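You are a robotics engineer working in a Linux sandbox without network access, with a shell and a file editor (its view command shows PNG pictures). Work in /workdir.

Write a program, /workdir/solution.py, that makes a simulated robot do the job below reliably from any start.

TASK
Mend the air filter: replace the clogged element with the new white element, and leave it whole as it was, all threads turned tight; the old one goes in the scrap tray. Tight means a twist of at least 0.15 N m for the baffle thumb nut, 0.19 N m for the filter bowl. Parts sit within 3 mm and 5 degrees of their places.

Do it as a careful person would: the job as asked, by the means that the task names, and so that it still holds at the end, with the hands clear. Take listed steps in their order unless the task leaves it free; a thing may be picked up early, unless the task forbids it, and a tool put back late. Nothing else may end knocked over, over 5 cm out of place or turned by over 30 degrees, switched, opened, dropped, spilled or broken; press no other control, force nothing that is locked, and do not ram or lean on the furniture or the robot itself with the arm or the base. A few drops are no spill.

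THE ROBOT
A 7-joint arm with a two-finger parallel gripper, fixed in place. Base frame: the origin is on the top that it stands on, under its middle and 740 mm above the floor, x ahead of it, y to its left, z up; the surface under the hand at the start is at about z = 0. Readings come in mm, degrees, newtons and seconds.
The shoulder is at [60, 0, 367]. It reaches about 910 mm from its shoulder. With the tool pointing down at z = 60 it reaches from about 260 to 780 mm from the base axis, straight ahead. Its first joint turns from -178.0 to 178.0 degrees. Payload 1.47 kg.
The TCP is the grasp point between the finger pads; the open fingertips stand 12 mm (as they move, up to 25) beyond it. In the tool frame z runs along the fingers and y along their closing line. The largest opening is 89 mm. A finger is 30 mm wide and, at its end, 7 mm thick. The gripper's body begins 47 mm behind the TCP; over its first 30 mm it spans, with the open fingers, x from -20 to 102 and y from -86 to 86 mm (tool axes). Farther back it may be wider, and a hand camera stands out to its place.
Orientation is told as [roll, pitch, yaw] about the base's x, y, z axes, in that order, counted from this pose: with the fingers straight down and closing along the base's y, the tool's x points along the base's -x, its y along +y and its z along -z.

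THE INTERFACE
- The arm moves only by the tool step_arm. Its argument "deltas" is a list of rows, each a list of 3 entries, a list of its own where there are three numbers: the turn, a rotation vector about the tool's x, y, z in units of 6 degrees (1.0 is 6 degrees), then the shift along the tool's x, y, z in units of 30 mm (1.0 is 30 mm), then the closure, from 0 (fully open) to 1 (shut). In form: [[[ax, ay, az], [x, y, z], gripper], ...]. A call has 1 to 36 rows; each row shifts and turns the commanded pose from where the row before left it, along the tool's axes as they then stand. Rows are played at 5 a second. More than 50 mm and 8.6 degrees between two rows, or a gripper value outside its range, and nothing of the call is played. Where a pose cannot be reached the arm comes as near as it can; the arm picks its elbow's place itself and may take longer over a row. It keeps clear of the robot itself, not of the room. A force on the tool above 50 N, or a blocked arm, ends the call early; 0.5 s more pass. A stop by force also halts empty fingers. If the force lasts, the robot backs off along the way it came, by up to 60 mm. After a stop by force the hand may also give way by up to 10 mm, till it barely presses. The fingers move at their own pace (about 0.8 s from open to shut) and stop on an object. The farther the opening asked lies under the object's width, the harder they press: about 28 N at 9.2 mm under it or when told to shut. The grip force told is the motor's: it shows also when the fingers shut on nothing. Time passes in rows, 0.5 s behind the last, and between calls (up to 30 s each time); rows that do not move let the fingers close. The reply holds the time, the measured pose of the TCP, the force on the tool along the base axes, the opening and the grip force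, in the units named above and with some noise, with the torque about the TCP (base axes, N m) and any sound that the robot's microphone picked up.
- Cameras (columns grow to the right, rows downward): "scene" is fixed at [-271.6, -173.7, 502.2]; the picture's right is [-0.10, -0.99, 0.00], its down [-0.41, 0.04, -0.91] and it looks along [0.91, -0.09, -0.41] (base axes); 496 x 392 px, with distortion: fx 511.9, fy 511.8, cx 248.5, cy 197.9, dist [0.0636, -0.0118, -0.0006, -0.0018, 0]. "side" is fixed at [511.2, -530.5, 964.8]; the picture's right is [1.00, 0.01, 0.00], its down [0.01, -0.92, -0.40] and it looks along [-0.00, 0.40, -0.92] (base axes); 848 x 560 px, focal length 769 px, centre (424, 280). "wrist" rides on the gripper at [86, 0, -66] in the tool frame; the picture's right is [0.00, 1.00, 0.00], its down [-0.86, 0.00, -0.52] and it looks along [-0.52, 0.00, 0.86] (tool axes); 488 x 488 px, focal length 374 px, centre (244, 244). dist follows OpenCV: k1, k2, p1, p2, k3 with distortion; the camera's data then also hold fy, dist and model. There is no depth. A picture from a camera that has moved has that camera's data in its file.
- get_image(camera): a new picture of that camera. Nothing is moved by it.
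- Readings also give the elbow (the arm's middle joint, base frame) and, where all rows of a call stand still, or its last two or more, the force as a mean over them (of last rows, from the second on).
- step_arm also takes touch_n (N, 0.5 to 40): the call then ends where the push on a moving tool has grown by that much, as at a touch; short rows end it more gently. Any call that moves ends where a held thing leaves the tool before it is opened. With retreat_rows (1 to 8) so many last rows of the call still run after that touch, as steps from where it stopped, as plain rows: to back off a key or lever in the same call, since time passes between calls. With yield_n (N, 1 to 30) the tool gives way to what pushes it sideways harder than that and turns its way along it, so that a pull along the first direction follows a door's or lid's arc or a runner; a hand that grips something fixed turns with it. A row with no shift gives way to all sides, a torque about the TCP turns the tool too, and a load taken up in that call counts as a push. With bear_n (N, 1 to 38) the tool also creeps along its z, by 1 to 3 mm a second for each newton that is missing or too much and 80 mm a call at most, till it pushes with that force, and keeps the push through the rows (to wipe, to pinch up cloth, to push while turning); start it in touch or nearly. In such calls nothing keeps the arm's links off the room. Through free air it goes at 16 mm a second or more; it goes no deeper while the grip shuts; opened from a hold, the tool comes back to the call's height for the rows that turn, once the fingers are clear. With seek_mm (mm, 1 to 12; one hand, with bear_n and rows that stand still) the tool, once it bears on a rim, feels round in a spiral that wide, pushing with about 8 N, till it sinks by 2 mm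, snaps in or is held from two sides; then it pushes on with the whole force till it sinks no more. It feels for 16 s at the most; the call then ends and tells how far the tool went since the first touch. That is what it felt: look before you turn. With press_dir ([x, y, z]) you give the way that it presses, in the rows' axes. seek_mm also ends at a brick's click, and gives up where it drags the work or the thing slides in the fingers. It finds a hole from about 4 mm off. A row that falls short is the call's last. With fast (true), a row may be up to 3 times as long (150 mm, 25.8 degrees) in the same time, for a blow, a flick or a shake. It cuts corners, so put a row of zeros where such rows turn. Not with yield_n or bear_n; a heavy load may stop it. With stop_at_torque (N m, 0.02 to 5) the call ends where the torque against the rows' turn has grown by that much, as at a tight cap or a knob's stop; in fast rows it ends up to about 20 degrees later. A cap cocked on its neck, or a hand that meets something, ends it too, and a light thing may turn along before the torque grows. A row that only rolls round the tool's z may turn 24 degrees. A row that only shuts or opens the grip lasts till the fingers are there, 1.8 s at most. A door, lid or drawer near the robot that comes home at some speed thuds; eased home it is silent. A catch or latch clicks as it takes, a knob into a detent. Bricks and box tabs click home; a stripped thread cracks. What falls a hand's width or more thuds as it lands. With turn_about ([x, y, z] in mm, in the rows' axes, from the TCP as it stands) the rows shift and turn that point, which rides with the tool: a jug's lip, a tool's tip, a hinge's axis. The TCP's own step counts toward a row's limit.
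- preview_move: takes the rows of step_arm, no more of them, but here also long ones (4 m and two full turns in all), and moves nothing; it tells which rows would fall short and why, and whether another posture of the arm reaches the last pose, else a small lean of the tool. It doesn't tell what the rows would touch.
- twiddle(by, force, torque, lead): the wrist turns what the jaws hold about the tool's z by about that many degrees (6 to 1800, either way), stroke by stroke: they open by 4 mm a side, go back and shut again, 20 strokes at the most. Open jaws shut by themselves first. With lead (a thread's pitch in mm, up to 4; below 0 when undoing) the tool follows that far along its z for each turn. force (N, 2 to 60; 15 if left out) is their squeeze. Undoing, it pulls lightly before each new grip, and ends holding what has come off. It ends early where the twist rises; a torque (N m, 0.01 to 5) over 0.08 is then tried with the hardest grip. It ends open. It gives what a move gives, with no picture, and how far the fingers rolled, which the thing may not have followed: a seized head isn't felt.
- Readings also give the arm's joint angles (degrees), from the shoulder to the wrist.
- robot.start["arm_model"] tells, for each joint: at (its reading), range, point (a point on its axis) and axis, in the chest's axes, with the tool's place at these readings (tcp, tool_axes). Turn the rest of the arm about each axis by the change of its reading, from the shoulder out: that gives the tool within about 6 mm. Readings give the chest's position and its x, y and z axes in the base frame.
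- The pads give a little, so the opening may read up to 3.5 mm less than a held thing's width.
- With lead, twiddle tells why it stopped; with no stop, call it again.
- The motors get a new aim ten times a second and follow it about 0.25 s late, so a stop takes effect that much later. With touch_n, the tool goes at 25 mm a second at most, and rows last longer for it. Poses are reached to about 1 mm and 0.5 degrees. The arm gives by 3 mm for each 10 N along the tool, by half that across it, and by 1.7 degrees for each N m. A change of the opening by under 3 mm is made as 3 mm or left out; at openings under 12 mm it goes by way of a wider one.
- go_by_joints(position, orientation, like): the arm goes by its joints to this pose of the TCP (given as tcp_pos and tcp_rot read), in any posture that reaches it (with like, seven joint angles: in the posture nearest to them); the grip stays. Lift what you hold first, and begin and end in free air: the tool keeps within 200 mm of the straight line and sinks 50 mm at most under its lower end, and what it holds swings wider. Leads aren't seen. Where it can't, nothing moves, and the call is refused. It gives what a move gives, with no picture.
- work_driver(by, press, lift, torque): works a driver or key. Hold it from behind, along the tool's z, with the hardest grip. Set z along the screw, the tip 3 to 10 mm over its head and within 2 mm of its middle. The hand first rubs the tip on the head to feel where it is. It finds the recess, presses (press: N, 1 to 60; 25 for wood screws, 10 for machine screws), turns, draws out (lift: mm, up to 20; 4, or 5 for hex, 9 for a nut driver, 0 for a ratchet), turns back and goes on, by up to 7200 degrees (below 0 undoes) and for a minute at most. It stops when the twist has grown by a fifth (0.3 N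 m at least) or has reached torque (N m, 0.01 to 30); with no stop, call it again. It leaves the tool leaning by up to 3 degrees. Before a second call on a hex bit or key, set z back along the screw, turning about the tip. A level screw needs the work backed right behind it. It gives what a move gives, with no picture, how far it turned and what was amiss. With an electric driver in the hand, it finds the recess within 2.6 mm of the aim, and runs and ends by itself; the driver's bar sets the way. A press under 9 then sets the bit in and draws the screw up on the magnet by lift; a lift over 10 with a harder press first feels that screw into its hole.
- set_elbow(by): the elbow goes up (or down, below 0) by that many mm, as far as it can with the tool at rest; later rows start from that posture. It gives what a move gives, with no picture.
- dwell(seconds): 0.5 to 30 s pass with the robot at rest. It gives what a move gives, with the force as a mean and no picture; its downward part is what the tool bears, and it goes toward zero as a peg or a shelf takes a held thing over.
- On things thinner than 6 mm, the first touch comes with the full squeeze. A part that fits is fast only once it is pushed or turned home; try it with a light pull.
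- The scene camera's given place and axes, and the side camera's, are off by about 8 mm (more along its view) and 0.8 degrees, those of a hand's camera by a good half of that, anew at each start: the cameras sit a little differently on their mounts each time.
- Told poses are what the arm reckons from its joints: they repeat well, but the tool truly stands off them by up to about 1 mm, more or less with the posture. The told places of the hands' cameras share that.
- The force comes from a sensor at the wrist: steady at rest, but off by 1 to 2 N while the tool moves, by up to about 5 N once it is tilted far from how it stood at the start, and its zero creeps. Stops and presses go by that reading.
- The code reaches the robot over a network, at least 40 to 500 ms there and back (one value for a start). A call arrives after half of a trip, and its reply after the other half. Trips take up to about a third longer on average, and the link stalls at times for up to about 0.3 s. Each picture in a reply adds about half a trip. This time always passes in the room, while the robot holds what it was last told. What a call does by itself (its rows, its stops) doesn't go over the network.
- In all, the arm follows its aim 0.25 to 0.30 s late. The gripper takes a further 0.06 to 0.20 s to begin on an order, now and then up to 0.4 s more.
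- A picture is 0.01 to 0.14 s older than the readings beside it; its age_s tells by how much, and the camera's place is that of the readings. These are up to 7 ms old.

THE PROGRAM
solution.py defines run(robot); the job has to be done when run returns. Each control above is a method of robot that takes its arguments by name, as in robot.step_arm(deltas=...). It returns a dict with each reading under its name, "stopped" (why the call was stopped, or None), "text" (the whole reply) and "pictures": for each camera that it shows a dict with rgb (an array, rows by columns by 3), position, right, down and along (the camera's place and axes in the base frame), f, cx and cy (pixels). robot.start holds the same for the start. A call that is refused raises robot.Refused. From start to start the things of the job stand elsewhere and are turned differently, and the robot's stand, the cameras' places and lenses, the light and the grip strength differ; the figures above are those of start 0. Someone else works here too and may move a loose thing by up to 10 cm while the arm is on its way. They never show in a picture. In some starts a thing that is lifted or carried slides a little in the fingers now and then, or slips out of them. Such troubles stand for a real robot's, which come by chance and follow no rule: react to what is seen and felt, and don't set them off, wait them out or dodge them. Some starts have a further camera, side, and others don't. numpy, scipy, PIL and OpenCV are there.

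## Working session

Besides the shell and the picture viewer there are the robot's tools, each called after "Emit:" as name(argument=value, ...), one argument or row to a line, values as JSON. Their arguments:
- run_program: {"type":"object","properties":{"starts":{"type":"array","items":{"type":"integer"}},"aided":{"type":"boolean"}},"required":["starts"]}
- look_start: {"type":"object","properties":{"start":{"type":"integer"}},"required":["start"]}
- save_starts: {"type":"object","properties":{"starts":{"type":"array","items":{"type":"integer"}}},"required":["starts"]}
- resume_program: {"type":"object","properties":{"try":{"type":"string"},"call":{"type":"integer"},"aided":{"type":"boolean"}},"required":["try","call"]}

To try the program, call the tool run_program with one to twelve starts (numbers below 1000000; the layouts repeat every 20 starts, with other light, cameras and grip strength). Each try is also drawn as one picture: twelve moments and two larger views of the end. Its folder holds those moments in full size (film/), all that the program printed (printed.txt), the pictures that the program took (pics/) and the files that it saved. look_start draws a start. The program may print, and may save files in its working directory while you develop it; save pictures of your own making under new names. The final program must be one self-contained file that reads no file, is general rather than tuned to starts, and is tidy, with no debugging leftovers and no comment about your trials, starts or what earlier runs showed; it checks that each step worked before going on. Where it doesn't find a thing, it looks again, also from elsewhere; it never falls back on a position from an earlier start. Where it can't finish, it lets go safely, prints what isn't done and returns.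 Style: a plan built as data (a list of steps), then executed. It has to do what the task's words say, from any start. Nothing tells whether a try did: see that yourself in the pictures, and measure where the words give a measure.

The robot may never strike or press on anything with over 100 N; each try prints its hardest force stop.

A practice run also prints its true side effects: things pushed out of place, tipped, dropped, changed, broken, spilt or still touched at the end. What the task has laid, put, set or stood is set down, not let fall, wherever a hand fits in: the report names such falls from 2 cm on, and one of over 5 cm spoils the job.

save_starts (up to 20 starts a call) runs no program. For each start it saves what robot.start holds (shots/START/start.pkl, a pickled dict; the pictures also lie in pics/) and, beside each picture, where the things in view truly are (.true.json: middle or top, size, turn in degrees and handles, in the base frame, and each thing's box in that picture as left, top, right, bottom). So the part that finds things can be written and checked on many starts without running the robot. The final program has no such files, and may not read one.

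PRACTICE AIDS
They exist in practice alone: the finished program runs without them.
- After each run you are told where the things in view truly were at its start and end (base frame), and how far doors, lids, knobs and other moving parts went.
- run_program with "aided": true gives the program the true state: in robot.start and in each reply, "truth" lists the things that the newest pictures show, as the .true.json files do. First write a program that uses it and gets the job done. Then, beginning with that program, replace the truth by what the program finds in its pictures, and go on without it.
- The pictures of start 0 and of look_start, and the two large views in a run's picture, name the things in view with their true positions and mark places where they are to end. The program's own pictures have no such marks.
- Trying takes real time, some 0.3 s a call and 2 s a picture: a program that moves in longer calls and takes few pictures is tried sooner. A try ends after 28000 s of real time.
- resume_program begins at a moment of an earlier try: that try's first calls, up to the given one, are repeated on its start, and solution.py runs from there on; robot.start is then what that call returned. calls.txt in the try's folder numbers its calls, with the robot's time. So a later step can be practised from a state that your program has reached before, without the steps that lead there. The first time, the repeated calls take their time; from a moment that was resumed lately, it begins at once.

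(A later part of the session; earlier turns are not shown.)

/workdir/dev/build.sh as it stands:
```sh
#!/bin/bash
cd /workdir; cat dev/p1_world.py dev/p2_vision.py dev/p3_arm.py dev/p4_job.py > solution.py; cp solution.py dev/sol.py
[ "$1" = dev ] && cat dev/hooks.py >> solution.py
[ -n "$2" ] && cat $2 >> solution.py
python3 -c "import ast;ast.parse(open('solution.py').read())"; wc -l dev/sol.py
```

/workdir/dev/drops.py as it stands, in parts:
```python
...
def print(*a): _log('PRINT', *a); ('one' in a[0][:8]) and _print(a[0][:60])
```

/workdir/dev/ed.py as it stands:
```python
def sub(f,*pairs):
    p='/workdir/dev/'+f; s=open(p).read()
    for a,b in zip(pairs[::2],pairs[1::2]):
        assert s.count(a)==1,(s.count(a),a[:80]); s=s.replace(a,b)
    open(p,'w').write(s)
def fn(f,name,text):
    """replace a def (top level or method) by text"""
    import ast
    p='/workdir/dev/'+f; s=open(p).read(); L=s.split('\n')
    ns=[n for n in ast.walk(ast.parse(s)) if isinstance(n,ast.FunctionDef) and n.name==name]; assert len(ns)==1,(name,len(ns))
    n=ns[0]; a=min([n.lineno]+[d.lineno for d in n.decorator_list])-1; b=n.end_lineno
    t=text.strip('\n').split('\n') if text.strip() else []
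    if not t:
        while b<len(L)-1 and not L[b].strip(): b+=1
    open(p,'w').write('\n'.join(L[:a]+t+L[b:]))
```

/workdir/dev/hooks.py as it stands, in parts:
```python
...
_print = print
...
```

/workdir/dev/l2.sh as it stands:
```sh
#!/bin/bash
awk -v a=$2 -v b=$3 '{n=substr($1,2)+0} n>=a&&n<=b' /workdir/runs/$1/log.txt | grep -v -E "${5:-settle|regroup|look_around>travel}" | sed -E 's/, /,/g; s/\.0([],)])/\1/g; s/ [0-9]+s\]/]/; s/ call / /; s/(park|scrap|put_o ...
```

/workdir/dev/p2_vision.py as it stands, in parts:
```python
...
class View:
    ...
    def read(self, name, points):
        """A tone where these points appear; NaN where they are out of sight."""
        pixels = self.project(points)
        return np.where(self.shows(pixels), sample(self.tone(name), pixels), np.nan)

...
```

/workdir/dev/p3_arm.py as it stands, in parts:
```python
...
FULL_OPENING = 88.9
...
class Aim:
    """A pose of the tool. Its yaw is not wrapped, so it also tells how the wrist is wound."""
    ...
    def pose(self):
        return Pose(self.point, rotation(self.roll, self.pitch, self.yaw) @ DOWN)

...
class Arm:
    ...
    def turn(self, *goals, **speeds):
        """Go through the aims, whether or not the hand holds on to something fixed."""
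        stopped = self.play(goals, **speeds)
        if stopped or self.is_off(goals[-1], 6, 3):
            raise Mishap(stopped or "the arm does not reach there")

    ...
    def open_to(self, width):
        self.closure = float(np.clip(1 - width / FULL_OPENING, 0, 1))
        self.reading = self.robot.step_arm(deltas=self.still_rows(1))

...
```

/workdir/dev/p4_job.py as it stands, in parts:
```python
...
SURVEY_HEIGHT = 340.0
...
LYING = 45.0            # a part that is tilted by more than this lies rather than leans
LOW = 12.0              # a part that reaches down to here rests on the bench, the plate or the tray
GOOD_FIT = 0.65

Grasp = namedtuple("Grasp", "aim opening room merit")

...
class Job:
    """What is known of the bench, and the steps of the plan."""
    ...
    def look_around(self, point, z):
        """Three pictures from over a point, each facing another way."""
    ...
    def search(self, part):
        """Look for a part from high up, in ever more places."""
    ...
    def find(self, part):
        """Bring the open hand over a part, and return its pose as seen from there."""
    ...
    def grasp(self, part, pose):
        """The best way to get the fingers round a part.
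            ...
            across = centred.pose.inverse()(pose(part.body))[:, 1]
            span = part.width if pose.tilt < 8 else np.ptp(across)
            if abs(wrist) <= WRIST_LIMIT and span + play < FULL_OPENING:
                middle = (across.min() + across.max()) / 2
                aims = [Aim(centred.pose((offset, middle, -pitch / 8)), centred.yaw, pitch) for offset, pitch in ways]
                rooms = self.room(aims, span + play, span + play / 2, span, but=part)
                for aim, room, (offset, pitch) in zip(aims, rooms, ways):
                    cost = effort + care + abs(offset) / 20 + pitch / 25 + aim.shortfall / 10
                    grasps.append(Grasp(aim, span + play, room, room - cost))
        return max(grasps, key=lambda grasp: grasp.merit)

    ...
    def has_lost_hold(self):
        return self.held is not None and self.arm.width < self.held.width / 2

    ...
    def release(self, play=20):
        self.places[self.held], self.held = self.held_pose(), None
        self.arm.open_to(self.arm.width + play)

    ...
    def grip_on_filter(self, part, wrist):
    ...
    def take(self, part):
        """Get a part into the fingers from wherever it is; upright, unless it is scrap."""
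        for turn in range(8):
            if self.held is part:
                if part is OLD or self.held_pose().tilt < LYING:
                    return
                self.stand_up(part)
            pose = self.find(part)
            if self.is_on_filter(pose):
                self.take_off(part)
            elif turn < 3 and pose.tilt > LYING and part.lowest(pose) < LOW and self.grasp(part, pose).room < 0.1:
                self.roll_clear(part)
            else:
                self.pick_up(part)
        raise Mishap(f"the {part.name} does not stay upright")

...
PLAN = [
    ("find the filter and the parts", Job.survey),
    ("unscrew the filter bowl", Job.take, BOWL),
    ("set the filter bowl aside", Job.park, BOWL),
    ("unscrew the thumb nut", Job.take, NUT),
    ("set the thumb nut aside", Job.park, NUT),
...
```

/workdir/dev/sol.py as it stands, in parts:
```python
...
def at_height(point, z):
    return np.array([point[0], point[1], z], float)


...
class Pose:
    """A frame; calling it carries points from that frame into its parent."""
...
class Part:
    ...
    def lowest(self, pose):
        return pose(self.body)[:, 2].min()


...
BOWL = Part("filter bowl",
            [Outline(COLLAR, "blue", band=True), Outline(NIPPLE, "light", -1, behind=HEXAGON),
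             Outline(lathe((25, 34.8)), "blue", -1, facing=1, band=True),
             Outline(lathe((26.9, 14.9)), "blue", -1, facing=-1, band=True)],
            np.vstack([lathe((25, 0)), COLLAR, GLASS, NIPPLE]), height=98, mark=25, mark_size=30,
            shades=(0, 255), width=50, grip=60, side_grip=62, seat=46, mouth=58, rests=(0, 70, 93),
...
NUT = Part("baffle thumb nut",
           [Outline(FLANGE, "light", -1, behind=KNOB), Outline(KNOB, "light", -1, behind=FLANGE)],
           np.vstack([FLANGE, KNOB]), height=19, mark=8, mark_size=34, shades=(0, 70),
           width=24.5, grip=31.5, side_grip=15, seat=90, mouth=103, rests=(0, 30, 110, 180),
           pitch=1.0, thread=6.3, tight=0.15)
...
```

```bash
cd /workdir/dev; cat > mkres.py <<'E'
"""mkres.py RUN:STEP:PLACES ... -> dev/res.py ; state is chosen by nearest filter... keyed by tcp"""
import sys,pickle,re,numpy as np
out=[]
for a in sys.argv[1:]:
    name,call,step,places=a.split('|'); d=pickle.load(open(f'/workdir/runs/{name}/meta.pkl','rb'))
    L=[l for l in open(f'/workdir/runs/{name}/log.txt') if ' call ' in l and int(l[1:].split()[0])<=int(call)]
    tcp=eval(re.search(r' call \S* (\[[^]]*\])',L[-1]).group(1))
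    P=lambda p:f'Pose(np.array({np.round(p[0],2).tolist()}),np.array({np.round(p[1],5).tolist()}))'
    out.append(f"({tcp},{step},{np.round(d['mount'],3).tolist()},{P(d['filter'])},{P(d['tray'])},{P(d['leaflet'])},lambda j:{places})")
open('res.py','w').write('''
_STATES=[%s]
_survey=Job.survey
def _restore(j):
    _,step,m,j.filter,j.tray,j.leaflet,pl=min(_STATES,key=lambda s:np.linalg.norm(np.array(s[0])-j.robot.start['tcp_pos']))
    j.mount=np.array(m); j.places=pl(j); j.lost_at=j.arm.aim.point; j.arm.open_to(FULL_OPENING)
    j.overview=j.look_around(j.filter.origin,SURVEY_HEIGHT); j.arm.offset+=at_height(np.mean(j.camera_gaps,0),0)
    del PLAN[1:step]
PLAN[0]=('restore',_restore)
'''%',\n'.join(out))
E
PL="{NEW:j.on_filter(54),NUT:j.on_filter(90),OLD:Pose(at_height(j.tray.origin,4))}"
python3 mkres.py "017_start6|556|9|$PL" "017_start25|526|9|$PL"; grep "SEE spot \(filter\|baffle\)" ../runs/017_start23/log.txt | tail -12 | cut -c1-150; cd ..; dev/build.sh dev dev/res.py
```

```text
[19 30s] SEE spot filter bowl ([459.9, 240.5, 46.2], 0.0, 0) true ([460.0, 240.0, 95.0], 46.0, 0)
[54 85s] SEE spot filter bowl ([460.0, 240.4, 52.3], 0.0, -4) true ([460.0, 240.0, 101.0], 52.0, 0)
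[56 92s] SEE spot filter bowl ([459.9, 240.4, 52.2], 0.0, -4) true ([460.0, 240.0, 101.0], 52.0, 0)
[87 148s] SEE spot filter bowl ([594.7, 211.2, 0.0], 0.0, 2) true ([595.0, 211.0, 49.0], 0.0, 0)
[89 152s] SEE spot baffle thumb nut ([459.8, 240.4, 90.7], 0.0, 0) true ([460.0, 240.0, 99.0], 90.0, 0)
[156 267s] SEE spot baffle thumb nut ([683.7, 228.2, 17.9], 110.5, 18, [692.1, 231.0, 14.5]) true ([691.0, 230.0, 15.0], -7.0, 111)
[164 278s] SEE spot baffle thumb nut ([683.0, 228.1, 18.8], 110.9, 18, [691.4, 230.8, 15.4]) true ([691.0, 230.0, 15.0], -7.0, 111)
[167 286s] SEE spot baffle thumb nut ([682.5, 227.8, 18.8], 110.9, 17, [690.9, 230.4, 15.4]) true ([691.0, 230.0, 15.0], -7.0, 111)
[200 342s] SEE spot baffle thumb nut ([356.4, 179.2, 0.0], 0.0, 0) true ([356.0, 179.0, 10.0], 0.0, 0)
[202 349s] SEE spot baffle thumb nut ([356.3, 179.4, 0.0], 0.0, 1) true ([356.0, 179.0, 10.0], 0.0, 0)
[220 370s] SEE spot baffle thumb nut ([594.7, 331.1, 0.0], 0.0, 2) true ([595.0, 331.0, 10.0], 0.0, 0)
1416 dev/sol.py
```

Emit:
resume_program(
  try="017_start6",
  call=556,
  aided=true,
)

```text
start 6: the program ran to its end; ended at 1111 s after 69 calls; force stops 0; side effects: none; picture: runs/018_start6/film.png
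truly, at the start (base frame, mm): white element middle [688.0, 242.0, 18.0], turned -172.0 degrees; baffle thumb nut middle [560.0, 240.0, 99.0], turned 0.0 degrees; filter bowl middle [560.0, 240.0, 95.0], turned 0.0 degrees; clogged element middle [560.0, 240.0, 72.0], turned 0.0 degrees; scrap tray top [365.0, 280.0, 4.0], turned 180.0 degrees
truly, at the end (base frame, mm): white element middle [825.0, 240.0, 18.0], turned 180.0 degrees; baffle thumb nut middle [408.0, 164.0, 10.0], turned 67.0 degrees; filter bowl middle [560.0, 240.0, 95.0], turned -63.0 degrees; clogged element middle [366.0, 277.0, 22.0], turned 37.0 degrees; scrap tray top [365.0, 280.0, 4.0], turned 180.0 degrees; scrap tray middle [365.0, 280.0, 15.0], turned 0.0 degrees; leaflet middle [464.0, 519.0, 133.0], turned -7.0 degrees
[63] The filter bowl is tight at 0.3 N m.
[69] Done: the filter has its new element and is screwed tight.
```

Emit:
resume_program(
  try="017_start25",
  call=526,
  aided=true,
)

```text
start 25: the program ran to its end; ended at 1237 s after 209 calls; force stops 0; side effects: none; picture: runs/019_start25/film.png
truly, at the start (base frame, mm): white element middle [553.0, -149.0, 18.0], turned -113.0 degrees; baffle thumb nut middle [495.0, -85.0, 99.0], turned -45.0 degrees; filter bowl middle [495.0, -85.0, 95.0], turned -45.0 degrees; clogged element middle [495.0, -85.0, 72.0], turned -45.0 degrees; scrap tray top [385.0, 81.0, 4.0], turned 135.0 degrees; leaflet middle [596.0, 177.0, 133.0], turned -47.0 degrees; beige fuse middle [306.0, 327.0, 16.0], turned 45.0 degrees; fuse cover middle [286.0, 194.0, 16.0], turned 39.0 degrees; red fuse middle [281.0, 302.0, 16.0], turned 45.0 degrees; grey terminal block middle [253.0, 274.0,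 17.0], turned -45.0 degrees; scrap tray middle [385.0, 81.0, 15.0], turned -45.0 degrees; parts holder middle [244.0, 265.0, 7.0], turned -45.0 degrees; green terminal block middle [220.0, 242.0, 17.0], turned -45.0 degrees; orange terminal block middle [188.0, 209.0, 17.0], turned -45.0 degrees; leaflet middle [262.0, 573.0, 133.0], turned -45.0 degrees
truly, at the end (base frame, mm): white element middle [495.0, -85.0, 72.0], turned 9.0 degrees; baffle thumb nut middle [495.0, -85.0, 99.0], turned -52.0 degrees; filter bowl middle [495.0, -85.0, 95.0], turned -101.0 degrees; clogged element middle [386.0, 81.0, 22.0], turned -17.0 degrees; scrap tray top [385.0, 81.0, 4.0], turned 135.0 degrees; scrap tray middle [385.0, 81.0, 15.0], turned -45.0 degrees; leaflet middle [607.0, 189.0, 133.0], turned -43.0 degrees
[203] The filter bowl is tight at 0.33 N m.
[209] Done: the filter has its new element and is screwed tight.
```

```bash
cd /workdir; dev/l2.sh 019_start25 8 160 200 'settle|look_around|PIC|regroup' | grep -v "find>travel" | cut -c1-170
```

```text
[9] put_on>find>open_to [496,-85.1,339.9] [-0.1,0.1,-71.3] F[0.3,-0.2,0.6] w 89.0 0.0 
[16] SEE spot bowl None true ([725,-40,27],-4,93)
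[22] SEE spot bowl None true ([725,-40,27],-4,93)
[23] put_on>find>search>ease_arm [495.1,-85.2,399.6] [0,0,-71.2] F[0.2,-0.4,0.9] w 89.0 0.0 
[24] put_on>find>search>ease_arm [495.3,-84.8,400.1] [0,-0.1,168.9] F[0.4,-0.2,0.4] w 89.0 0.1 
[30] SEE spot bowl None true ([725,-40,27],-4,93)
[36] SEE spot bowl None true ([725,-40,27],-4,93)
[43] SEE spot bowl ([745.3,5.4,27.5],91.7,-112,[727.3,-40.2,26.1]) true ([725,-40,27],-4,93)
[51] SEE spot bowl ([743.1,6.4,27.8],92.7,-111,[725.9,-39.4,25.5]) true ([725,-40,27],-4,93)
[53] SEE spot bowl ([744.5,6.6,27.8],92.7,-112,[726.3,-38.8,25.5]) true ([725,-40,27],-4,93)
[55] SEE spot bowl ([744.4,6.7,27.8],92.7,-112,[726.2,-38.7,25.5]) true ([725,-40,27],-4,93)
[56] roll_clear>open_to [724.8,-42,110.2] [-0.1,0,68.3] F[0.4,-0.6,0.4] w 0.0 20.6 
[57] roll_clear>travel [716.9,-34.7,93.3] [-0.1,0.3,158] F[0.3,-0.6,0.4] w 0.0 20.7 
[58] roll_clear>feel [716.3,-34.8,81] [-0.1,0.3,158] F[0.6,-0.2,0.5] w 0.0 21.3 stopped in row 9: the force on the tool changed by as much as was asked; the commanded pos
[59] roll_clear [754.4,-49.9,74.5] [-0.1,0.2,158] F[0.1,-0.5,2.6] w 0.0 21.1 
[60] roll_clear [753.9,-49.5,113.8] [-0.1,0.3,158] F[0.2,-0.5,0] w 0.0 20.2 
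[61] find>open_to [753.9,-49.4,113.7] [-0.1,0.3,158.2] F[0.1,-0.6,0.3] w 89.0 0.1 
[69] SEE spot bowl ([755.8,1.4,27.4],92.6,-112,[737.1,-43.9,25.1]) true ([737,-44,27],-13,93)
[73] SEE spot bowl ([756.2,2.5,27.4],92.6,-112,[737.7,-42.8,25.1]) true ([737,-44,27],-13,93)
[74] roll_clear>open_to [734.6,-48,109] [0.1,0,67.6] F[0.4,-0.4,0.1] w 0.0 20.9 
[75] roll_clear>travel [727.5,-39,93.8] [0.1,0.1,157.9] F[0.5,-0.8,0.3] w 0.0 21.5 
[76] roll_clear>travel [728.1,-39.4,92.3] [0.1,0.1,157.9] F[0.5,-0.6,0.4] w 0.0 21.3 
[77] roll_clear>feel [728.3,-39.7,74.9] [0.1,0.1,157.9] F[0.5,-0.4,0.7] w 0.0 21.1 stopped in row 12: the force on the tool changed by as much as was asked; the commanded
[78] roll_clear [765.6,-54.7,74.7] [0.1,0.1,157.9] F[0,-0.9,2.9] w 0.0 21.4 
[79] roll_clear [766,-54.5,113] [0.1,0.1,157.9] F[0.4,-0.4,0.3] w 0.0 21.0 
[80] roll_clear [765,-54.2,114] [0.1,0.1,157.9] F[0.6,-0.5,0] w 0.0 21.0 
[81] find>open_to [764.8,-54.1,113.6] [-0.3,-0.3,157.7] F[0.6,-0.5,0.1] w 89.0 0.0 
[87] SEE spot bowl ([779.7,-8.2,27.2],93.4,-114,[759.8,-52.9,24.3]) true ([759,-53,26],-9,93)
[91] SEE spot bowl ([780.2,-7,27.2],93.4,-114,[760.3,-51.7,24.3]) true ([759,-53,26],-9,93)
[92] roll_clear>open_to [756.8,-56.1,108.8] [0.1,-0.2,66] F[0.7,-0.3,0.4] w 0.0 20.4 
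[93] roll_clear>travel [749.6,-47.5,90.5] [0,-0.1,155.9] F[0.4,-0.3,-0.3] w 0.0 20.8 
[94] roll_clear>travel [751,-46.8,92.9] [0,0,155.9] F[0.6,-0.3,0.4] w 0.0 20.8 
[95] roll_clear>feel [751.5,-47.2,74.7] [0,0,155.9] F[0.7,-0.8,1] w 0.0 20.9 stopped in row 12: the force on the tool changed by as much as was asked; the commanded pose 
[96] roll_clear [781,-60.6,75.3] [-0.1,0.1,155.9] F[0.9,0,3.9] w 0.0 20.6 out of reach,approached as far as the arm can: row 14 (row 14: the arm is stretched; short by 0.
[97] roll_clear [781.5,-60.7,113.2] [0,-0.1,155.9] F[0.3,-0.5,0.3] w 0.0 20.9 
[98] roll_clear [781.2,-60.6,115.5] [0,-0.1,155.9] F[0.9,-0.3,0.4] w 0.0 20.9 
[99] find>open_to [781.2,-60.8,115.6] [0,0,155.9] F[0.8,-0.4,0.5] w 88.3 0.1 
[106] SEE spot bowl ([798.6,-17.2,27.6],92.2,-115,[777.5,-61.4,25.7]) true ([777,-61,27],-14,93)
[109] SEE spot bowl ([798.1,-17,27.6],92.2,-115,[777.3,-61.3,25.7]) true ([777,-61,27],-14,93)
[110] pick_up>straddle>open_to [775.6,-64.9,109.8] [0,14.9,-115.4] F[0.5,-0.7,0.3] w 73.6 0.0 
[111] pick_up>straddle>travel [774.7,-64.9,88.6] [-0.1,14.9,-115.4] F[0.6,-0.8,-0.2] w 73.6 0.1 
[112] pick_up>straddle>feel [775.8,-65.1,29.8] [0.1,14.9,-115.4] F[0.6,-0.7,0.2] w 73.6 0.0 
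[114] pick_up>grip>open_to [775.4,-65.2,29.2] [0,14.9,-115.4] F[0.5,-0.8,0.2] w 48.6 25.6 
[115] pick_up>lift>feel [775.3,-65.1,41.3] [0,14.9,-115.4] F[0.8,-0.6,-0.6] w 48.6 25.7 ([777,-61,38],-2,93)
[116] stand_up>swinging_room>first_free>travel [611.4,-223.3,180.1] [0.1,0,-112.3] F[0.5,-0.3,-0.7] w 48.6 25.9 ([613,-220,173],124,76)
[118] stand_up>set_down>travel [616,-251.6,70.5] [0,14.8,-82.2] F[0.9,-1.1,-0.1] w 48.6 25.4 ([615,-247,64],25,91)
[119] stand_up>set_down>travel [614,-251.9,68.3] [-0.1,14.9,-82.2] F[0.8,-0.7,-0.6] w 48.6 26.1 ([614,-247,62],23,91)
[120] SEE held bowl True [50.2,-0.1,17.8] [-0.976,0.002,-0.219] ([607,-199.4,64],92.2,-82,[613.7,-247.9,62.1]) true ([614,-247,62],23,91)
[121] stand_up>set_down [614,-251.3,43.6] [-0.1,14.9,-82.2] F[0.6,-0.9,-0.4] w 48.6 25.6 ([613,-246,37],-2,91)
[122] stand_up>set_down [614.7,-251.9,44.6] [0.2,15.3,-82.1] F[0.9,-0.4,-0.4] w 48.6 26.3 ([614,-247,38],-1,91)
[123] stand_up>set_down>lower_to>feel [614.9,-251.8,33.1] [0.2,15.3,-82.1] F[0.3,-0.6,0.4] w 48.6 25.8 stopped in row 8: the force on the tool changed by as much as was a
[124] stand_up>set_down>release>open_to [614.9,-251.8,33] [0.2,15.3,-82.1] F[0.7,-0.9,0.2] w 69.1 0.1 
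[127] SEE spot bowl ([608.4,-198.9,28.5],92.6,-82,[614.9,-247.5,26.2]) true ([615,-247,26],-15,93)
[128] pick_up>straddle>open_to [615.2,-251.2,110.3] [-0.2,-0.1,98] F[0.8,-0.9,-0.1] w 73.9 0.0 
[129] pick_up>straddle>travel [615.4,-250.3,90.1] [-0.2,0,97.5] F[0.7,-0.7,0.1] w 73.9 0.0 
[130] pick_up>straddle>travel [614.7,-251.3,90.1] [-0.2,0,97.5] F[0.7,-0.8,-0.1] w 73.9 0.1 
[131] pick_up>straddle>feel [615.4,-251.9,28.5] [-0.2,0,97.5] F[0.6,-1,0] w 73.9 0.1 
[133] pick_up>grip>open_to [615.3,-251.7,28.5] [-0.1,-0.1,97.6] F[0.7,-0.7,-0.2] w 48.6 25.7 
[134] pick_up>lift>feel [615.6,-251.8,40.4] [-0.1,-0.1,97.5] F[0.7,-0.9,-0.6] w 48.6 25.9 ([615,-248,38],-3,93)
[135] stand_up>swinging_room>first_free>travel [611.2,-224,180.8] [0,-0.2,-112] F[1.2,-0.9,-0.2] w 48.6 25.9 ([610,-227,178],138,93)
[137] stand_up>set_down>travel [621.5,-196.7,68.4] [0,-0.2,-112] F[0.5,-1,-0.8] w 48.6 25.0 ([620,-200,66],25,93)
[138] stand_up>set_down>travel [622.4,-197.9,68.6] [0,0.3,-112.1] F[0.8,-1.2,-0.4] w 48.6 26.2 ([621,-201,66],26,93)
[139] SEE held bowl True [-53.7,0.2,-3.6] [0.999,-0.003,0.044] ([602.7,-247.8,71.9],92.2,68,[620.9,-202.4,70]) true ([621,-201,66],26,93)
[140] stand_up>set_down [621.7,-197.5,36.8] [0,0.3,-112] F[0.6,-0.9,-0.2] w 48.6 25.9 ([620,-201,34],-6,93)
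[141] stand_up>set_down>lower_to>feel [622.5,-197.8,28.5] [0,0.3,-112] F[0.3,-0.3,0.5] w 48.6 25.7 stopped in row 7: the force on the tool changed by as much as was asked
[142] stand_up>set_down>release>open_to [621.6,-197.4,28.6] [0,0.3,-112.1] F[0.6,-0.8,0.1] w 68.8 0.0 
[143] stand_up [626.6,-191,31.4] [0.1,-29.8,-112.3] F[0.7,-0.9,0] w 68.8 0.1 
[144] stand_up [626,-189.7,30.4] [0.1,-29.8,-112.2] F[0.7,-0.9,0.4] w 68.8 0.0 
[145] stand_up>grip>open_to [625.7,-190.1,30.3] [0,-30.2,-111.8] F[0.8,-0.7,0.2] w 48.6 26.0 
[146] stand_up [625.9,-190,91.7] [0.1,60.2,-112] F[0.6,-1.3,-0.9] w 48.6 25.3 ([628,-186,80],29,3)
[147] stand_up>feel [625.9,-190.1,62.3] [-0.1,60.1,-112.2] F[0.1,-0.9,0.1] w 48.6 25.8 stopped in row 17: the force on the tool changed by as much as was asked; the comma
[148] stand_up>release>open_to [625.9,-190,62.2] [-0.1,60.1,-112.2] F[0.2,-1,-0.3] w 69.1 0.0 
[149] stand_up [625.1,-190.8,200.3] [-0.1,-0.2,-111.8] F[0.3,-1,0.2] w 69.1 0.1 
[150] stand_up [626.2,-189.4,199.3] [-0.1,0.3,-112.2] F[0.5,-0.8,-0.1] w 69.1 0.0 
[151] find>open_to [626.2,-189.4,199.3] [-0.1,0.3,-112.2] F[0.5,-0.8,0] w 89.0 0.1 
[158] SEE spot bowl ([627,-188.6,-0],0,0) true ([627,-188,49],0,0)
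[160] SEE spot bowl ([627.3,-188.6,-0],0,-2) true ([627,-188,49],0,0)
```

```bash
cd /workdir/dev; cat > e.py <<'E'
from ed import *
J='p4_job.py'
sub(J,'grasps.append(Grasp(aim, span + play, room, room - cost))','grasps.append(Grasp(aim, span + play, room < CRAMPED, room - cost - (room < CRAMPED)))',
'"aim opening room merit"','"aim opening cramped merit"',
'turn < 3 and pose.tilt > LYING and part.lowest(pose) < LOW and self.grasp(part, pose).room < 0.1','turn < 2 and pose.tilt > LYING and part.lowest(pose) < LOW and self.grasp(part, pose).cramped',
'''GOOD_FIT = 0.65
''','''GOOD_FIT = 0.65         # share of an outline that has to lie on edges
CRAMPED = 0.1           # share of the comfortable clearance under which the hand may touch
''')
E
python3 e.py; cd ..; dev/build.sh dev
```

```text
1417 dev/sol.py
```

Emit:
run_program(
  starts=[31,32,33,34,35,36,37,38,39,40,41,42],
  aided=true,
)

```text
start 31: the program ran to its end; ended at 524 s after 275 calls; force stops 0; side effects: none; picture: runs/020_start31/film.png
truly, at the start (base frame, mm): white element middle [579.0, 374.0, 18.0], turned 174.0 degrees; baffle thumb nut middle [510.0, 290.0, 99.0], turned 0.0 degrees; filter bowl middle [510.0, 290.0, 95.0], turned 0.0 degrees; clogged element middle [510.0, 290.0, 72.0], turned 0.0 degrees; scrap tray top [315.0, 330.0, 4.0], turned 180.0 degrees; scrap tray middle [315.0, 330.0, 15.0], turned 0.0 degrees; leaflet middle [436.0, 557.0, 133.0], turned 2.0 degrees; fuse cover middle [165.0, 340.0, 16.0], turned 84.0 degrees
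truly, at the end (base frame, mm): white element middle [510.0, 290.0, 72.0], turned 151.0 degrees; baffle thumb nut middle [510.0, 290.0, 99.0], turned -147.0 degrees; filter bowl middle [510.0, 290.0, 95.0], turned 10.0 degrees; clogged element middle [316.0, 329.0, 22.0], turned 29.0 degrees; scrap tray top [315.0, 330.0, 4.0], turned 180.0 degrees; leaflet middle [436.0, 557.0, 133.0], turned 2.0 degrees; scrap tray middle [315.0, 330.0, 15.0], turned 0.0 degrees
[224] The baffle thumb nut is tight at 0.28 N m.
[269] The filter bowl is tight at 0.29 N m.
[275] Done: the filter has its new element and is screwed tight.

start 32: the program ran to its end; ended at 476 s after 286 calls; force stops 0; side effects: none; picture: runs/020_start32/film.png
truly, at the start (base frame, mm): white element middle [699.0, -260.0, 18.0], turned -169.0 degrees; baffle thumb nut middle [566.0, -156.0, 99.0], turned -45.0 degrees; filter bowl middle [566.0, -156.0, 95.0], turned -45.0 degrees; clogged element middle [566.0, -156.0, 72.0], turned -45.0 degrees; scrap tray top [456.0, 11.0, 4.0], turned 135.0 degrees; scrap tray middle [456.0, 11.0, 15.0], turned -45.0 degrees; fuse cover middle [357.0, 124.0, 16.0], turned 39.0 degrees; leaflet middle [765.0, 32.0, 133.0], turned -51.0 degrees
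truly, at the end (base frame, mm): white element middle [566.0, -155.0, 72.0], turned -164.0 degrees; baffle thumb nut middle [566.0, -156.0, 99.0], turned -176.0 degrees; filter bowl middle [566.0, -156.0, 95.0], turned -156.0 degrees; clogged element middle [453.0, 7.0, 22.0], turned -7.0 degrees; scrap tray top [456.0, 11.0, 4.0], turned 135.0 degrees; leaflet middle [765.0, 32.0, 133.0], turned -51.0 degrees; scrap tray middle [456.0, 11.0, 15.0], turned -45.0 degrees
[237] The baffle thumb nut is tight at 0.33 N m.
[281] The filter bowl is tight at 0.31 N m.
[286] Done: the filter has its new element and is screwed tight.

start 33: the program ran to its end; ended at 456 s after 270 calls; force stops 0; side effects: none; picture: runs/020_start33/film.png
truly, at the start (base frame, mm): white element middle [474.0, -52.0, 18.0], turned 7.0 degrees; baffle thumb nut middle [424.0, -156.0, 99.0], turned -45.0 degrees; filter bowl middle [424.0, -156.0, 95.0], turned -45.0 degrees; clogged element middle [424.0, -156.0, 72.0], turned -45.0 degrees; scrap tray top [315.0, 11.0, 4.0], turned 135.0 degrees
truly, at the end (base frame, mm): white element middle [425.0, -156.0, 72.0], turned 141.0 degrees; baffle thumb nut middle [424.0, -156.0, 99.0], turned -168.0 degrees; filter bowl middle [424.0, -156.0, 95.0], turned -39.0 degrees; clogged element middle [313.0, 7.0, 22.0], turned 0.0 degrees; scrap tray top [315.0, 11.0, 4.0], turned 135.0 degrees; leaflet middle [542.0, 95.0, 133.0], turned -40.0 degrees; scrap tray middle [315.0, 11.0, 15.0], turned -45.0 degrees
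[218] The baffle thumb nut is tight at 0.27 N m.
[264] The filter bowl is tight at 0.32 N m.
[270] Done: the filter has its new element and is screwed tight.

start 34: the program ran to its end; ended at 485 s after 278 calls; force stops 0; side effects: none; picture: runs/020_start34/film.png
truly, at the start (base frame, mm): white element middle [660.0, -182.0, 18.0], turned 180.0 degrees; baffle thumb nut middle [566.0, -156.0, 99.0], turned -45.0 degrees; filter bowl middle [566.0, -156.0, 95.0], turned -45.0 degrees; clogged element middle [566.0, -156.0, 72.0], turned -45.0 degrees; scrap tray top [456.0, 11.0, 4.0], turned 135.0 degrees
truly, at the end (base frame, mm): white element middle [566.0, -155.0, 72.0], turned 180.0 degrees; baffle thumb nut middle [566.0, -156.0, 99.0], turned -174.0 degrees; filter bowl middle [566.0, -156.0, 95.0], turned -40.0 degrees; clogged element middle [454.0, 8.0, 22.0], turned -7.0 degrees; scrap tray top [456.0, 11.0, 4.0], turned 135.0 degrees; leaflet middle [795.0, -74.0, 133.0], turned -47.0 degrees; scrap tray middle [456.0, 11.0, 15.0], turned -45.0 degrees
[227] The baffle thumb nut is tight at 0.25 N m.
[273] The filter bowl is tight at 0.34 N m.
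[278] Done: the filter has its new element and is screwed tight.

start 35: the program ran to its end; ended at 562 s after 320 calls; force stops 0; side effects: none; picture: runs/020_start35/film.png
truly, at the start (base frame, mm): white element middle [549.0, -90.0, 18.0], turned -145.0 degrees; baffle thumb nut middle [495.0, -156.0, 99.0], turned -45.0 degrees; filter bowl middle [495.0, -156.0, 95.0], turned -45.0 degrees; clogged element middle [495.0, -156.0, 72.0], turned -45.0 degrees; scrap tray top [385.0, 11.0, 4.0], turned 135.0 degrees
truly, at the end (base frame, mm): white element middle [496.0, -155.0, 72.0], turned -65.0 degrees; baffle thumb nut middle [495.0, -156.0, 99.0], turned -158.0 degrees; filter bowl middle [495.0, -156.0, 95.0], turned -38.0 degrees; clogged element middle [383.0, 7.0, 22.0], turned -4.0 degrees; scrap tray top [385.0, 11.0, 4.0], turned 135.0 degrees; leaflet middle [679.0, -12.0, 133.0], turned -49.0 degrees; scrap tray middle [385.0, 11.0, 15.0], turned -45.0 degrees
[131] Trouble: stopped in row 4: the held thing left the tool; the commanded pose is now the measured one.
[272] The baffle thumb nut is tight at 0.23 N m.
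[316] The filter bowl is tight at 0.33 N m.
[320] Done: the filter has its new element and is screwed tight.

start 36: the program ran to its end; ended at 587 s after 287 calls; force stops 0; side effects: none; picture: runs/020_start36/film.png
truly, at the start (base frame, mm): white element middle [589.0, -209.0, 18.0], turned 64.0 degrees; baffle thumb nut middle [495.0, -156.0, 99.0], turned -45.0 degrees; filter bowl middle [495.0, -156.0, 95.0], turned -45.0 degrees; clogged element middle [495.0, -156.0, 72.0], turned -45.0 degrees; scrap tray top [385.0, 11.0, 4.0], turned 135.0 degrees
truly, at the end (base frame, mm): white element middle [495.0, -156.0, 72.0], turned 76.0 degrees; baffle thumb nut middle [495.0, -156.0, 99.0], turned -176.0 degrees; filter bowl middle [495.0, -156.0, 95.0], turned -158.0 degrees; clogged element middle [383.0, 7.0, 22.0], turned -4.0 degrees; scrap tray top [385.0, 11.0, 4.0], turned 135.0 degrees; leaflet middle [734.0, -45.0, 133.0], turned -55.0 degrees; scrap tray middle [385.0, 11.0, 15.0], turned -45.0 degrees
[236] The baffle thumb nut is tight at 0.28 N m.
[281] The filter bowl is tight at 0.31 N m.
[287] Done: the filter has its new element and is screwed tight.

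start 37: the program ran to its end; ended at 576 s after 279 calls; force stops 0; side effects: none; picture: runs/020_start37/film.png
truly, at the start (base frame, mm): white element middle [608.0, 341.0, 18.0], turned 149.0 degrees; baffle thumb nut middle [510.0, 290.0, 99.0], turned 0.0 degrees; filter bowl middle [510.0, 290.0, 95.0], turned 0.0 degrees; clogged element middle [510.0, 290.0, 72.0], turned 0.0 degrees; scrap tray top [315.0, 330.0, 4.0], turned 180.0 degrees; leaflet middle [505.0, 565.0, 133.0], turned 6.0 degrees; scrap tray middle [315.0, 330.0, 15.0], turned 0.0 degrees; fuse cover middle [165.0, 340.0, 16.0], turned 84.0 degrees; red fuse middle [85.0, 412.0, 16.0], turned 90.0 degrees; grey terminal block middle [85.0, 373.0, 17.0], turned 0.0 degrees; beige fuse middle [85.0, 448.0, 16.0], turned 90.0 degrees; green terminal block middle [85.0, 327.0, 17.0], turned 0.0 degrees; parts holder middle [85.0, 360.0, 7.0], turned 0.0 degrees
truly, at the end (base frame, mm): white element middle [511.0, 290.0, 72.0], turned 150.0 degrees; baffle thumb nut middle [510.0, 290.0, 99.0], turned -148.0 degrees; filter bowl middle [510.0, 290.0, 95.0], turned -75.0 degrees; clogged element middle [316.0, 327.0, 22.0], turned 39.0 degrees; scrap tray top [315.0, 330.0, 4.0], turned 180.0 degrees; leaflet middle [505.0, 565.0, 133.0], turned 6.0 degrees; scrap tray middle [315.0, 330.0, 15.0], turned 0.0 degrees
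[226] The baffle thumb nut is tight at 0.3 N m.
[274] The filter bowl is tight at 0.33 N m.
[279] Done: the filter has its new element and is screwed tight.

start 38: the program ran to its end; ended at 534 s after 301 calls; force stops 0; side effects: none; picture: runs/020_start38/film.png
truly, at the start (base frame, mm): white element middle [550.0, -224.0, 18.0], turned 79.0 degrees; baffle thumb nut middle [424.0, -156.0, 99.0], turned -45.0 degrees; filter bowl middle [424.0, -156.0, 95.0], turned -45.0 degrees; clogged element middle [424.0, -156.0, 72.0], turned -45.0 degrees; scrap tray top [315.0, 11.0, 4.0], turned 135.0 degrees
truly, at the end (base frame, mm): white element middle [425.0, -156.0, 72.0], turned 81.0 degrees; baffle thumb nut middle [424.0, -156.0, 99.0], turned -170.0 degrees; filter bowl middle [424.0, -156.0, 95.0], turned -154.0 degrees; clogged element middle [312.0, 8.0, 22.0], turned 1.0 degrees; scrap tray top [315.0, 11.0, 4.0], turned 135.0 degrees; scrap tray middle [315.0, 11.0, 15.0], turned -45.0 degrees; leaflet middle [614.0, 76.0, 133.0], turned -49.0 degrees
[104] Trouble: the baffle thumb nut slipped out of the fingers.
[250] The baffle thumb nut is tight at 0.29 N m.
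[296] The filter bowl is tight at 0.32 N m.
[301] Done: the filter has its new element and is screwed tight.

start 39: the program ran to its end; ended at 480 s after 278 calls; force stops 0; side effects: none; picture: runs/020_start39/film.png
truly, at the start (base frame, mm): white element middle [542.0, -178.0, 18.0], turned -100.0 degrees; baffle thumb nut middle [460.0, -120.0, 99.0], turned -45.0 degrees; filter bowl middle [460.0, -120.0, 95.0], turned -45.0 degrees; clogged element middle [460.0, -120.0, 72.0], turned -45.0 degrees; scrap tray top [350.0, 46.0, 4.0], turned 135.0 degrees
truly, at the end (base frame, mm): white element middle [460.0, -121.0, 72.0], turned -76.0 degrees; baffle thumb nut middle [460.0, -120.0, 99.0], turned 168.0 degrees; filter bowl middle [460.0, -120.0, 95.0], turned -174.0 degrees; clogged element middle [348.0, 42.0, 22.0], turned -9.0 degrees; scrap tray top [350.0, 46.0, 4.0], turned 135.0 degrees; leaflet middle [688.0, -58.0, 133.0], turned -56.0 degrees; scrap tray middle [350.0, 46.0, 15.0], turned -45.0 degrees
[227] The baffle thumb nut is tight at 0.24 N m.
[274] The filter bowl is tight at 0.32 N m.
[278] Done: the filter has its new element and is screwed tight.

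start 40: the program ran to its end; ended at 556 s after 277 calls; force stops 0; side effects: none; picture: runs/020_start40/film.png
truly, at the start (base frame, mm): white element middle [618.0, -147.0, 18.0], turned 108.0 degrees; baffle thumb nut middle [495.0, -226.0, 99.0], turned -45.0 degrees; filter bowl middle [495.0, -226.0, 95.0], turned -45.0 degrees; clogged element middle [495.0, -226.0, 72.0], turned -45.0 degrees; scrap tray top [385.0, -60.0, 4.0], turned 135.0 degrees; fuse cover middle [286.0, 53.0, 16.0], turned 39.0 degrees; scrap tray middle [385.0, -60.0, 15.0], turned -45.0 degrees; beige fuse middle [306.0, 186.0, 16.0], turned 45.0 degrees; red fuse middle [281.0, 161.0, 16.0], turned 45.0 degrees; grey terminal block middle [253.0, 133.0, 17.0], turned -45.0 degrees; green terminal block middle [220.0, 100.0, 17.0], turned -45.0 degrees; parts holder middle [244.0, 124.0, 7.0], turned -45.0 degrees
truly, at the end (base frame, mm): white element middle [495.0, -227.0, 72.0], turned 166.0 degrees; baffle thumb nut middle [495.0, -226.0, 99.0], turned -175.0 degrees; filter bowl middle [495.0, -226.0, 95.0], turned -156.0 degrees; clogged element middle [385.0, -62.0, 22.0], turned 2.0 degrees; scrap tray top [385.0, -60.0, 4.0], turned 135.0 degrees; scrap tray middle [385.0, -60.0, 15.0], turned -45.0 degrees; leaflet middle [780.0, -92.0, 133.0], turned -44.0 degrees
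[225] The baffle thumb nut is tight at 0.25 N m.
[271] The filter bowl is tight at 0.29 N m.
[277] Done: the filter has its new element and is screwed tight.

start 41: the program ran to its end; ended at 505 s after 275 calls; force stops 0; side effects: none; picture: runs/020_start41/film.png
truly, at the start (base frame, mm): white element middle [510.0, -99.0, 18.0], turned 127.0 degrees; baffle thumb nut middle [424.0, -156.0, 99.0], turned -45.0 degrees; filter bowl middle [424.0, -156.0, 95.0], turned -45.0 degrees; clogged element middle [424.0, -156.0, 72.0], turned -45.0 degrees; scrap tray top [315.0, 11.0, 4.0], turned 135.0 degrees; leaflet middle [598.0, 66.0, 133.0], turned -39.0 degrees; scrap tray middle [315.0, 11.0, 15.0], turned -45.0 degrees; fuse cover middle [216.0, 124.0, 16.0], turned 39.0 degrees; beige fuse middle [235.0, 257.0, 16.0], turned 45.0 degrees; red fuse middle [210.0, 231.0, 16.0], turned 45.0 degrees; grey terminal block middle [182.0, 203.0, 17.0], turned -45.0 degrees; parts holder middle [173.0, 194.0, 7.0], turned -45.0 degrees; green terminal block middle [150.0, 171.0, 17.0], turned -45.0 degrees
truly, at the end (base frame, mm): white element middle [425.0, -156.0, 72.0], turned 52.0 degrees; baffle thumb nut middle [424.0, -156.0, 99.0], turned -168.0 degrees; filter bowl middle [424.0, -156.0, 95.0], turned -36.0 degrees; clogged element middle [312.0, 8.0, 22.0], turned 5.0 degrees; scrap tray top [315.0, 11.0, 4.0], turned 135.0 degrees; leaflet middle [598.0, 66.0, 133.0], turned -39.0 degrees; scrap tray middle [315.0, 11.0, 15.0], turned -45.0 degrees
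[224] The baffle thumb nut is tight at 0.24 N m.
[269] The filter bowl is tight at 0.3 N m.
[275] Done: the filter has its new element and is screwed tight.

start 42: the program ran to its end; ended at 466 s after 288 calls; force stops 0; side effects: none; picture: runs/020_start42/film.png
truly, at the start (base frame, mm): white element middle [246.0, -680.0, 18.0], turned -49.0 degrees; baffle thumb nut middle [290.0, -510.0, 99.0], turned -90.0 degrees; filter bowl middle [290.0, -510.0, 95.0], turned -90.0 degrees; clogged element middle [290.0, -510.0, 72.0], turned -90.0 degrees; scrap tray top [330.0, -315.0, 4.0], turned 90.0 degrees; scrap tray middle [330.0, -315.0, 15.0], turned -90.0 degrees
truly, at the end (base frame, mm): white element middle [291.0, -510.0, 72.0], turned -41.0 degrees; baffle thumb nut middle [290.0, -510.0, 99.0], turned 147.0 degrees; filter bowl middle [290.0, -510.0, 95.0], turned 156.0 degrees; clogged element middle [331.0, -315.0, 22.0], turned 177.0 degrees; scrap tray top [330.0, -315.0, 4.0], turned 90.0 degrees; leaflet middle [554.0, -587.0, 133.0], turned -88.0 degrees; scrap tray middle [330.0, -315.0, 15.0], turned -90.0 degrees
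[236] The baffle thumb nut is tight at 0.3 N m.
[282] The filter bowl is tight at 0.34 N m.
[288] Done: the filter has its new element and is screwed tight.
```

```bash
cd /workdir
cat > dev/tq.py <<'E'
import re,sys,glob
for d in sorted(glob.glob('/workdir/runs/'+sys.argv[1])):
    L=open(d+'/log.txt').read().split('\n'); out=[]
    for i,l in enumerate(L):
        if 'is tight at' in l:
            k=max(j for j in range(i) if 'screw_tight>wind_back>grip' in L[j])
            tz=lambda s:re.search(r'Tz (\S+)',s).group(1)
            out.append(tz(L[k-1])+'|'+' '.join(tz(s) for s in L[k:i] if ' call ' in s and 'sits_at' not in s)+' g'+re.search(r' w \S+ (\S+)',L[k]).group(1))
    print(d.split('/')[-1],'   '.join(out), L[-1][-45:])
E
python3 dev/tq.py '020*'; python3 -c "
import pickle;d=pickle.load(open('/workdir/runs/020_start35/meta.pkl','rb'));t=d['meta'][-1]['truth'];print(t['baffle thumb nut']);print(t['filter bowl'])"
```

```text
020_start31 0.01|0.02 0.13 0.13 0.17 0.18 0.15 0.18 0.28 0.0 g27.9   0.0|0.0 0.18 0.23 0.29 -0.01 g27.8 524s] real 477.7043228149414 cpu 19.004623655
020_start32 -0.01|-0.02 0.15 0.19 0.21 0.2 0.14 0.09 0.13 0.25 0.33 0.0 g27.8   0.0|-0.02 0.27 0.31 -0.01 g27.6 476s] real 438.1529800891876 cpu 19.181248571
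020_start33 0.02|0.05 0.17 0.12 0.17 0.22 0.27 0.0 g27.8   0.02|0.02 0.2 0.28 0.32 0.01 g27.7 456s] real 437.7893648147583 cpu 18.674295789
020_start34 -0.02|0.0 0.13 0.12 0.14 0.22 0.2 0.14 0.2 0.25 0.0 g28.4   -0.02|-0.01 0.25 0.28 0.34 -0.02 g27.4  485s] real 438.4865131378174 cpu 18.76237289
020_start35 0.01|0.0 0.15 0.18 0.23 0.0 g28.0   0.01|0.01 0.28 0.33 0.02 g27.4  562s] real 517.2314848899841 cpu 25.68558535
020_start36 -0.01|-0.01 0.13 0.13 0.03 0.16 0.19 0.17 0.18 0.2 0.28 -0.02 g28.3   -0.01|-0.03 0.27 0.31 0.0 g26.8 587s] real 514.2311179637909 cpu 17.520795269
020_start37 -0.02|-0.05 0.15 0.15 0.09 0.14 0.21 0.22 0.3 -0.01 g27.8   -0.02|-0.02 0.19 0.2 0.26 0.33 -0.01 g28.0 575s] real 488.62920665740967 cpu 17.98852446
020_start38 0.01|0.0 0.06 0.16 0.18 0.22 0.21 0.29 0.01 g28.0   0.02|0.02 0.23 0.28 0.32 0.01 g27.5 34s] real 493.73991084098816 cpu 19.793931226
020_start39 -0.01|0.0 0.12 0.03 0.17 0.17 0.24 0.0 g27.9   -0.01|0.0 0.23 0.27 0.32 -0.02 g27.9 80s] real 452.51989483833313 cpu 17.433074297
020_start40 0.0|-0.01 0.1 0.07 0.09 0.15 0.2 0.25 -0.01 g27.7   0.0|0.0 0.21 0.25 0.29 0.0 g27.9 56s] real 507.47735047340393 cpu 17.432894413
020_start41 0.01|0.03 0.11 0.2 0.11 0.23 0.24 0.01 g27.9   0.02|0.01 0.21 0.26 0.3 0.0 g28.0 505s] real 467.5570514202118 cpu 17.692646717
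020_start42 0.0|0.02 0.03 0.14 0.17 0.21 0.22 0.3 0.0 g25.8   0.0|0.0 0.18 0.23 0.28 0.34 0.01 g25.8 466s] real 438.9449727535248 cpu 17.127343329
{'name': 'baffle thumb nut', 'centre': [495.0, -156.0, 99.0], 'size': [37.0, 37.0, 19.0], 'yaw': -158.0, 'tilt': 0, 'foot_top_z': [90.0, 109.0]}
{'name': 'filter bowl', 'centre': [495.0, -156.0, 95.0], 'size': [55.0, 55.0, 98.0], 'yaw': -38.0, 'tilt': 0, 'foot_top_z': [46.0, 144.0]}
```

```bash
cd /workdir; cat > dev/brk.py <<'E'

_tight = Job.screw_tight
def _probe(j, part, label):
    arm = j.arm; j.grip_on_filter(part, 0); out = []
    for k in range(12):
        arm.turn(Aim(arm.aim.point, arm.aim.yaw + 1.0), turn_speed=5)
        out.append(f"{arm.twist}/{_S['truth'][part.name]['yaw']:.0f}")
    _print(label, part.name, ' '.join(out)); j.release()
def _test(j, part):
    _tight(j, part); j.robot.dwell(seconds=10); _probe(j, part, 'after'); _tight(j, part)
def _first(j, part):
    j.find(part); _probe(j, part, 'initially')
PLAN[:] = [(s[0], _test, s[2]) if s[1] is _tight else s for s in PLAN]
PLAN.insert(3, ('x', _first, NUT)); PLAN.insert(1, ('x', _first, BOWL))
E
dev/build.sh dev dev/brk.py
```

```text
1417 dev/sol.py
```

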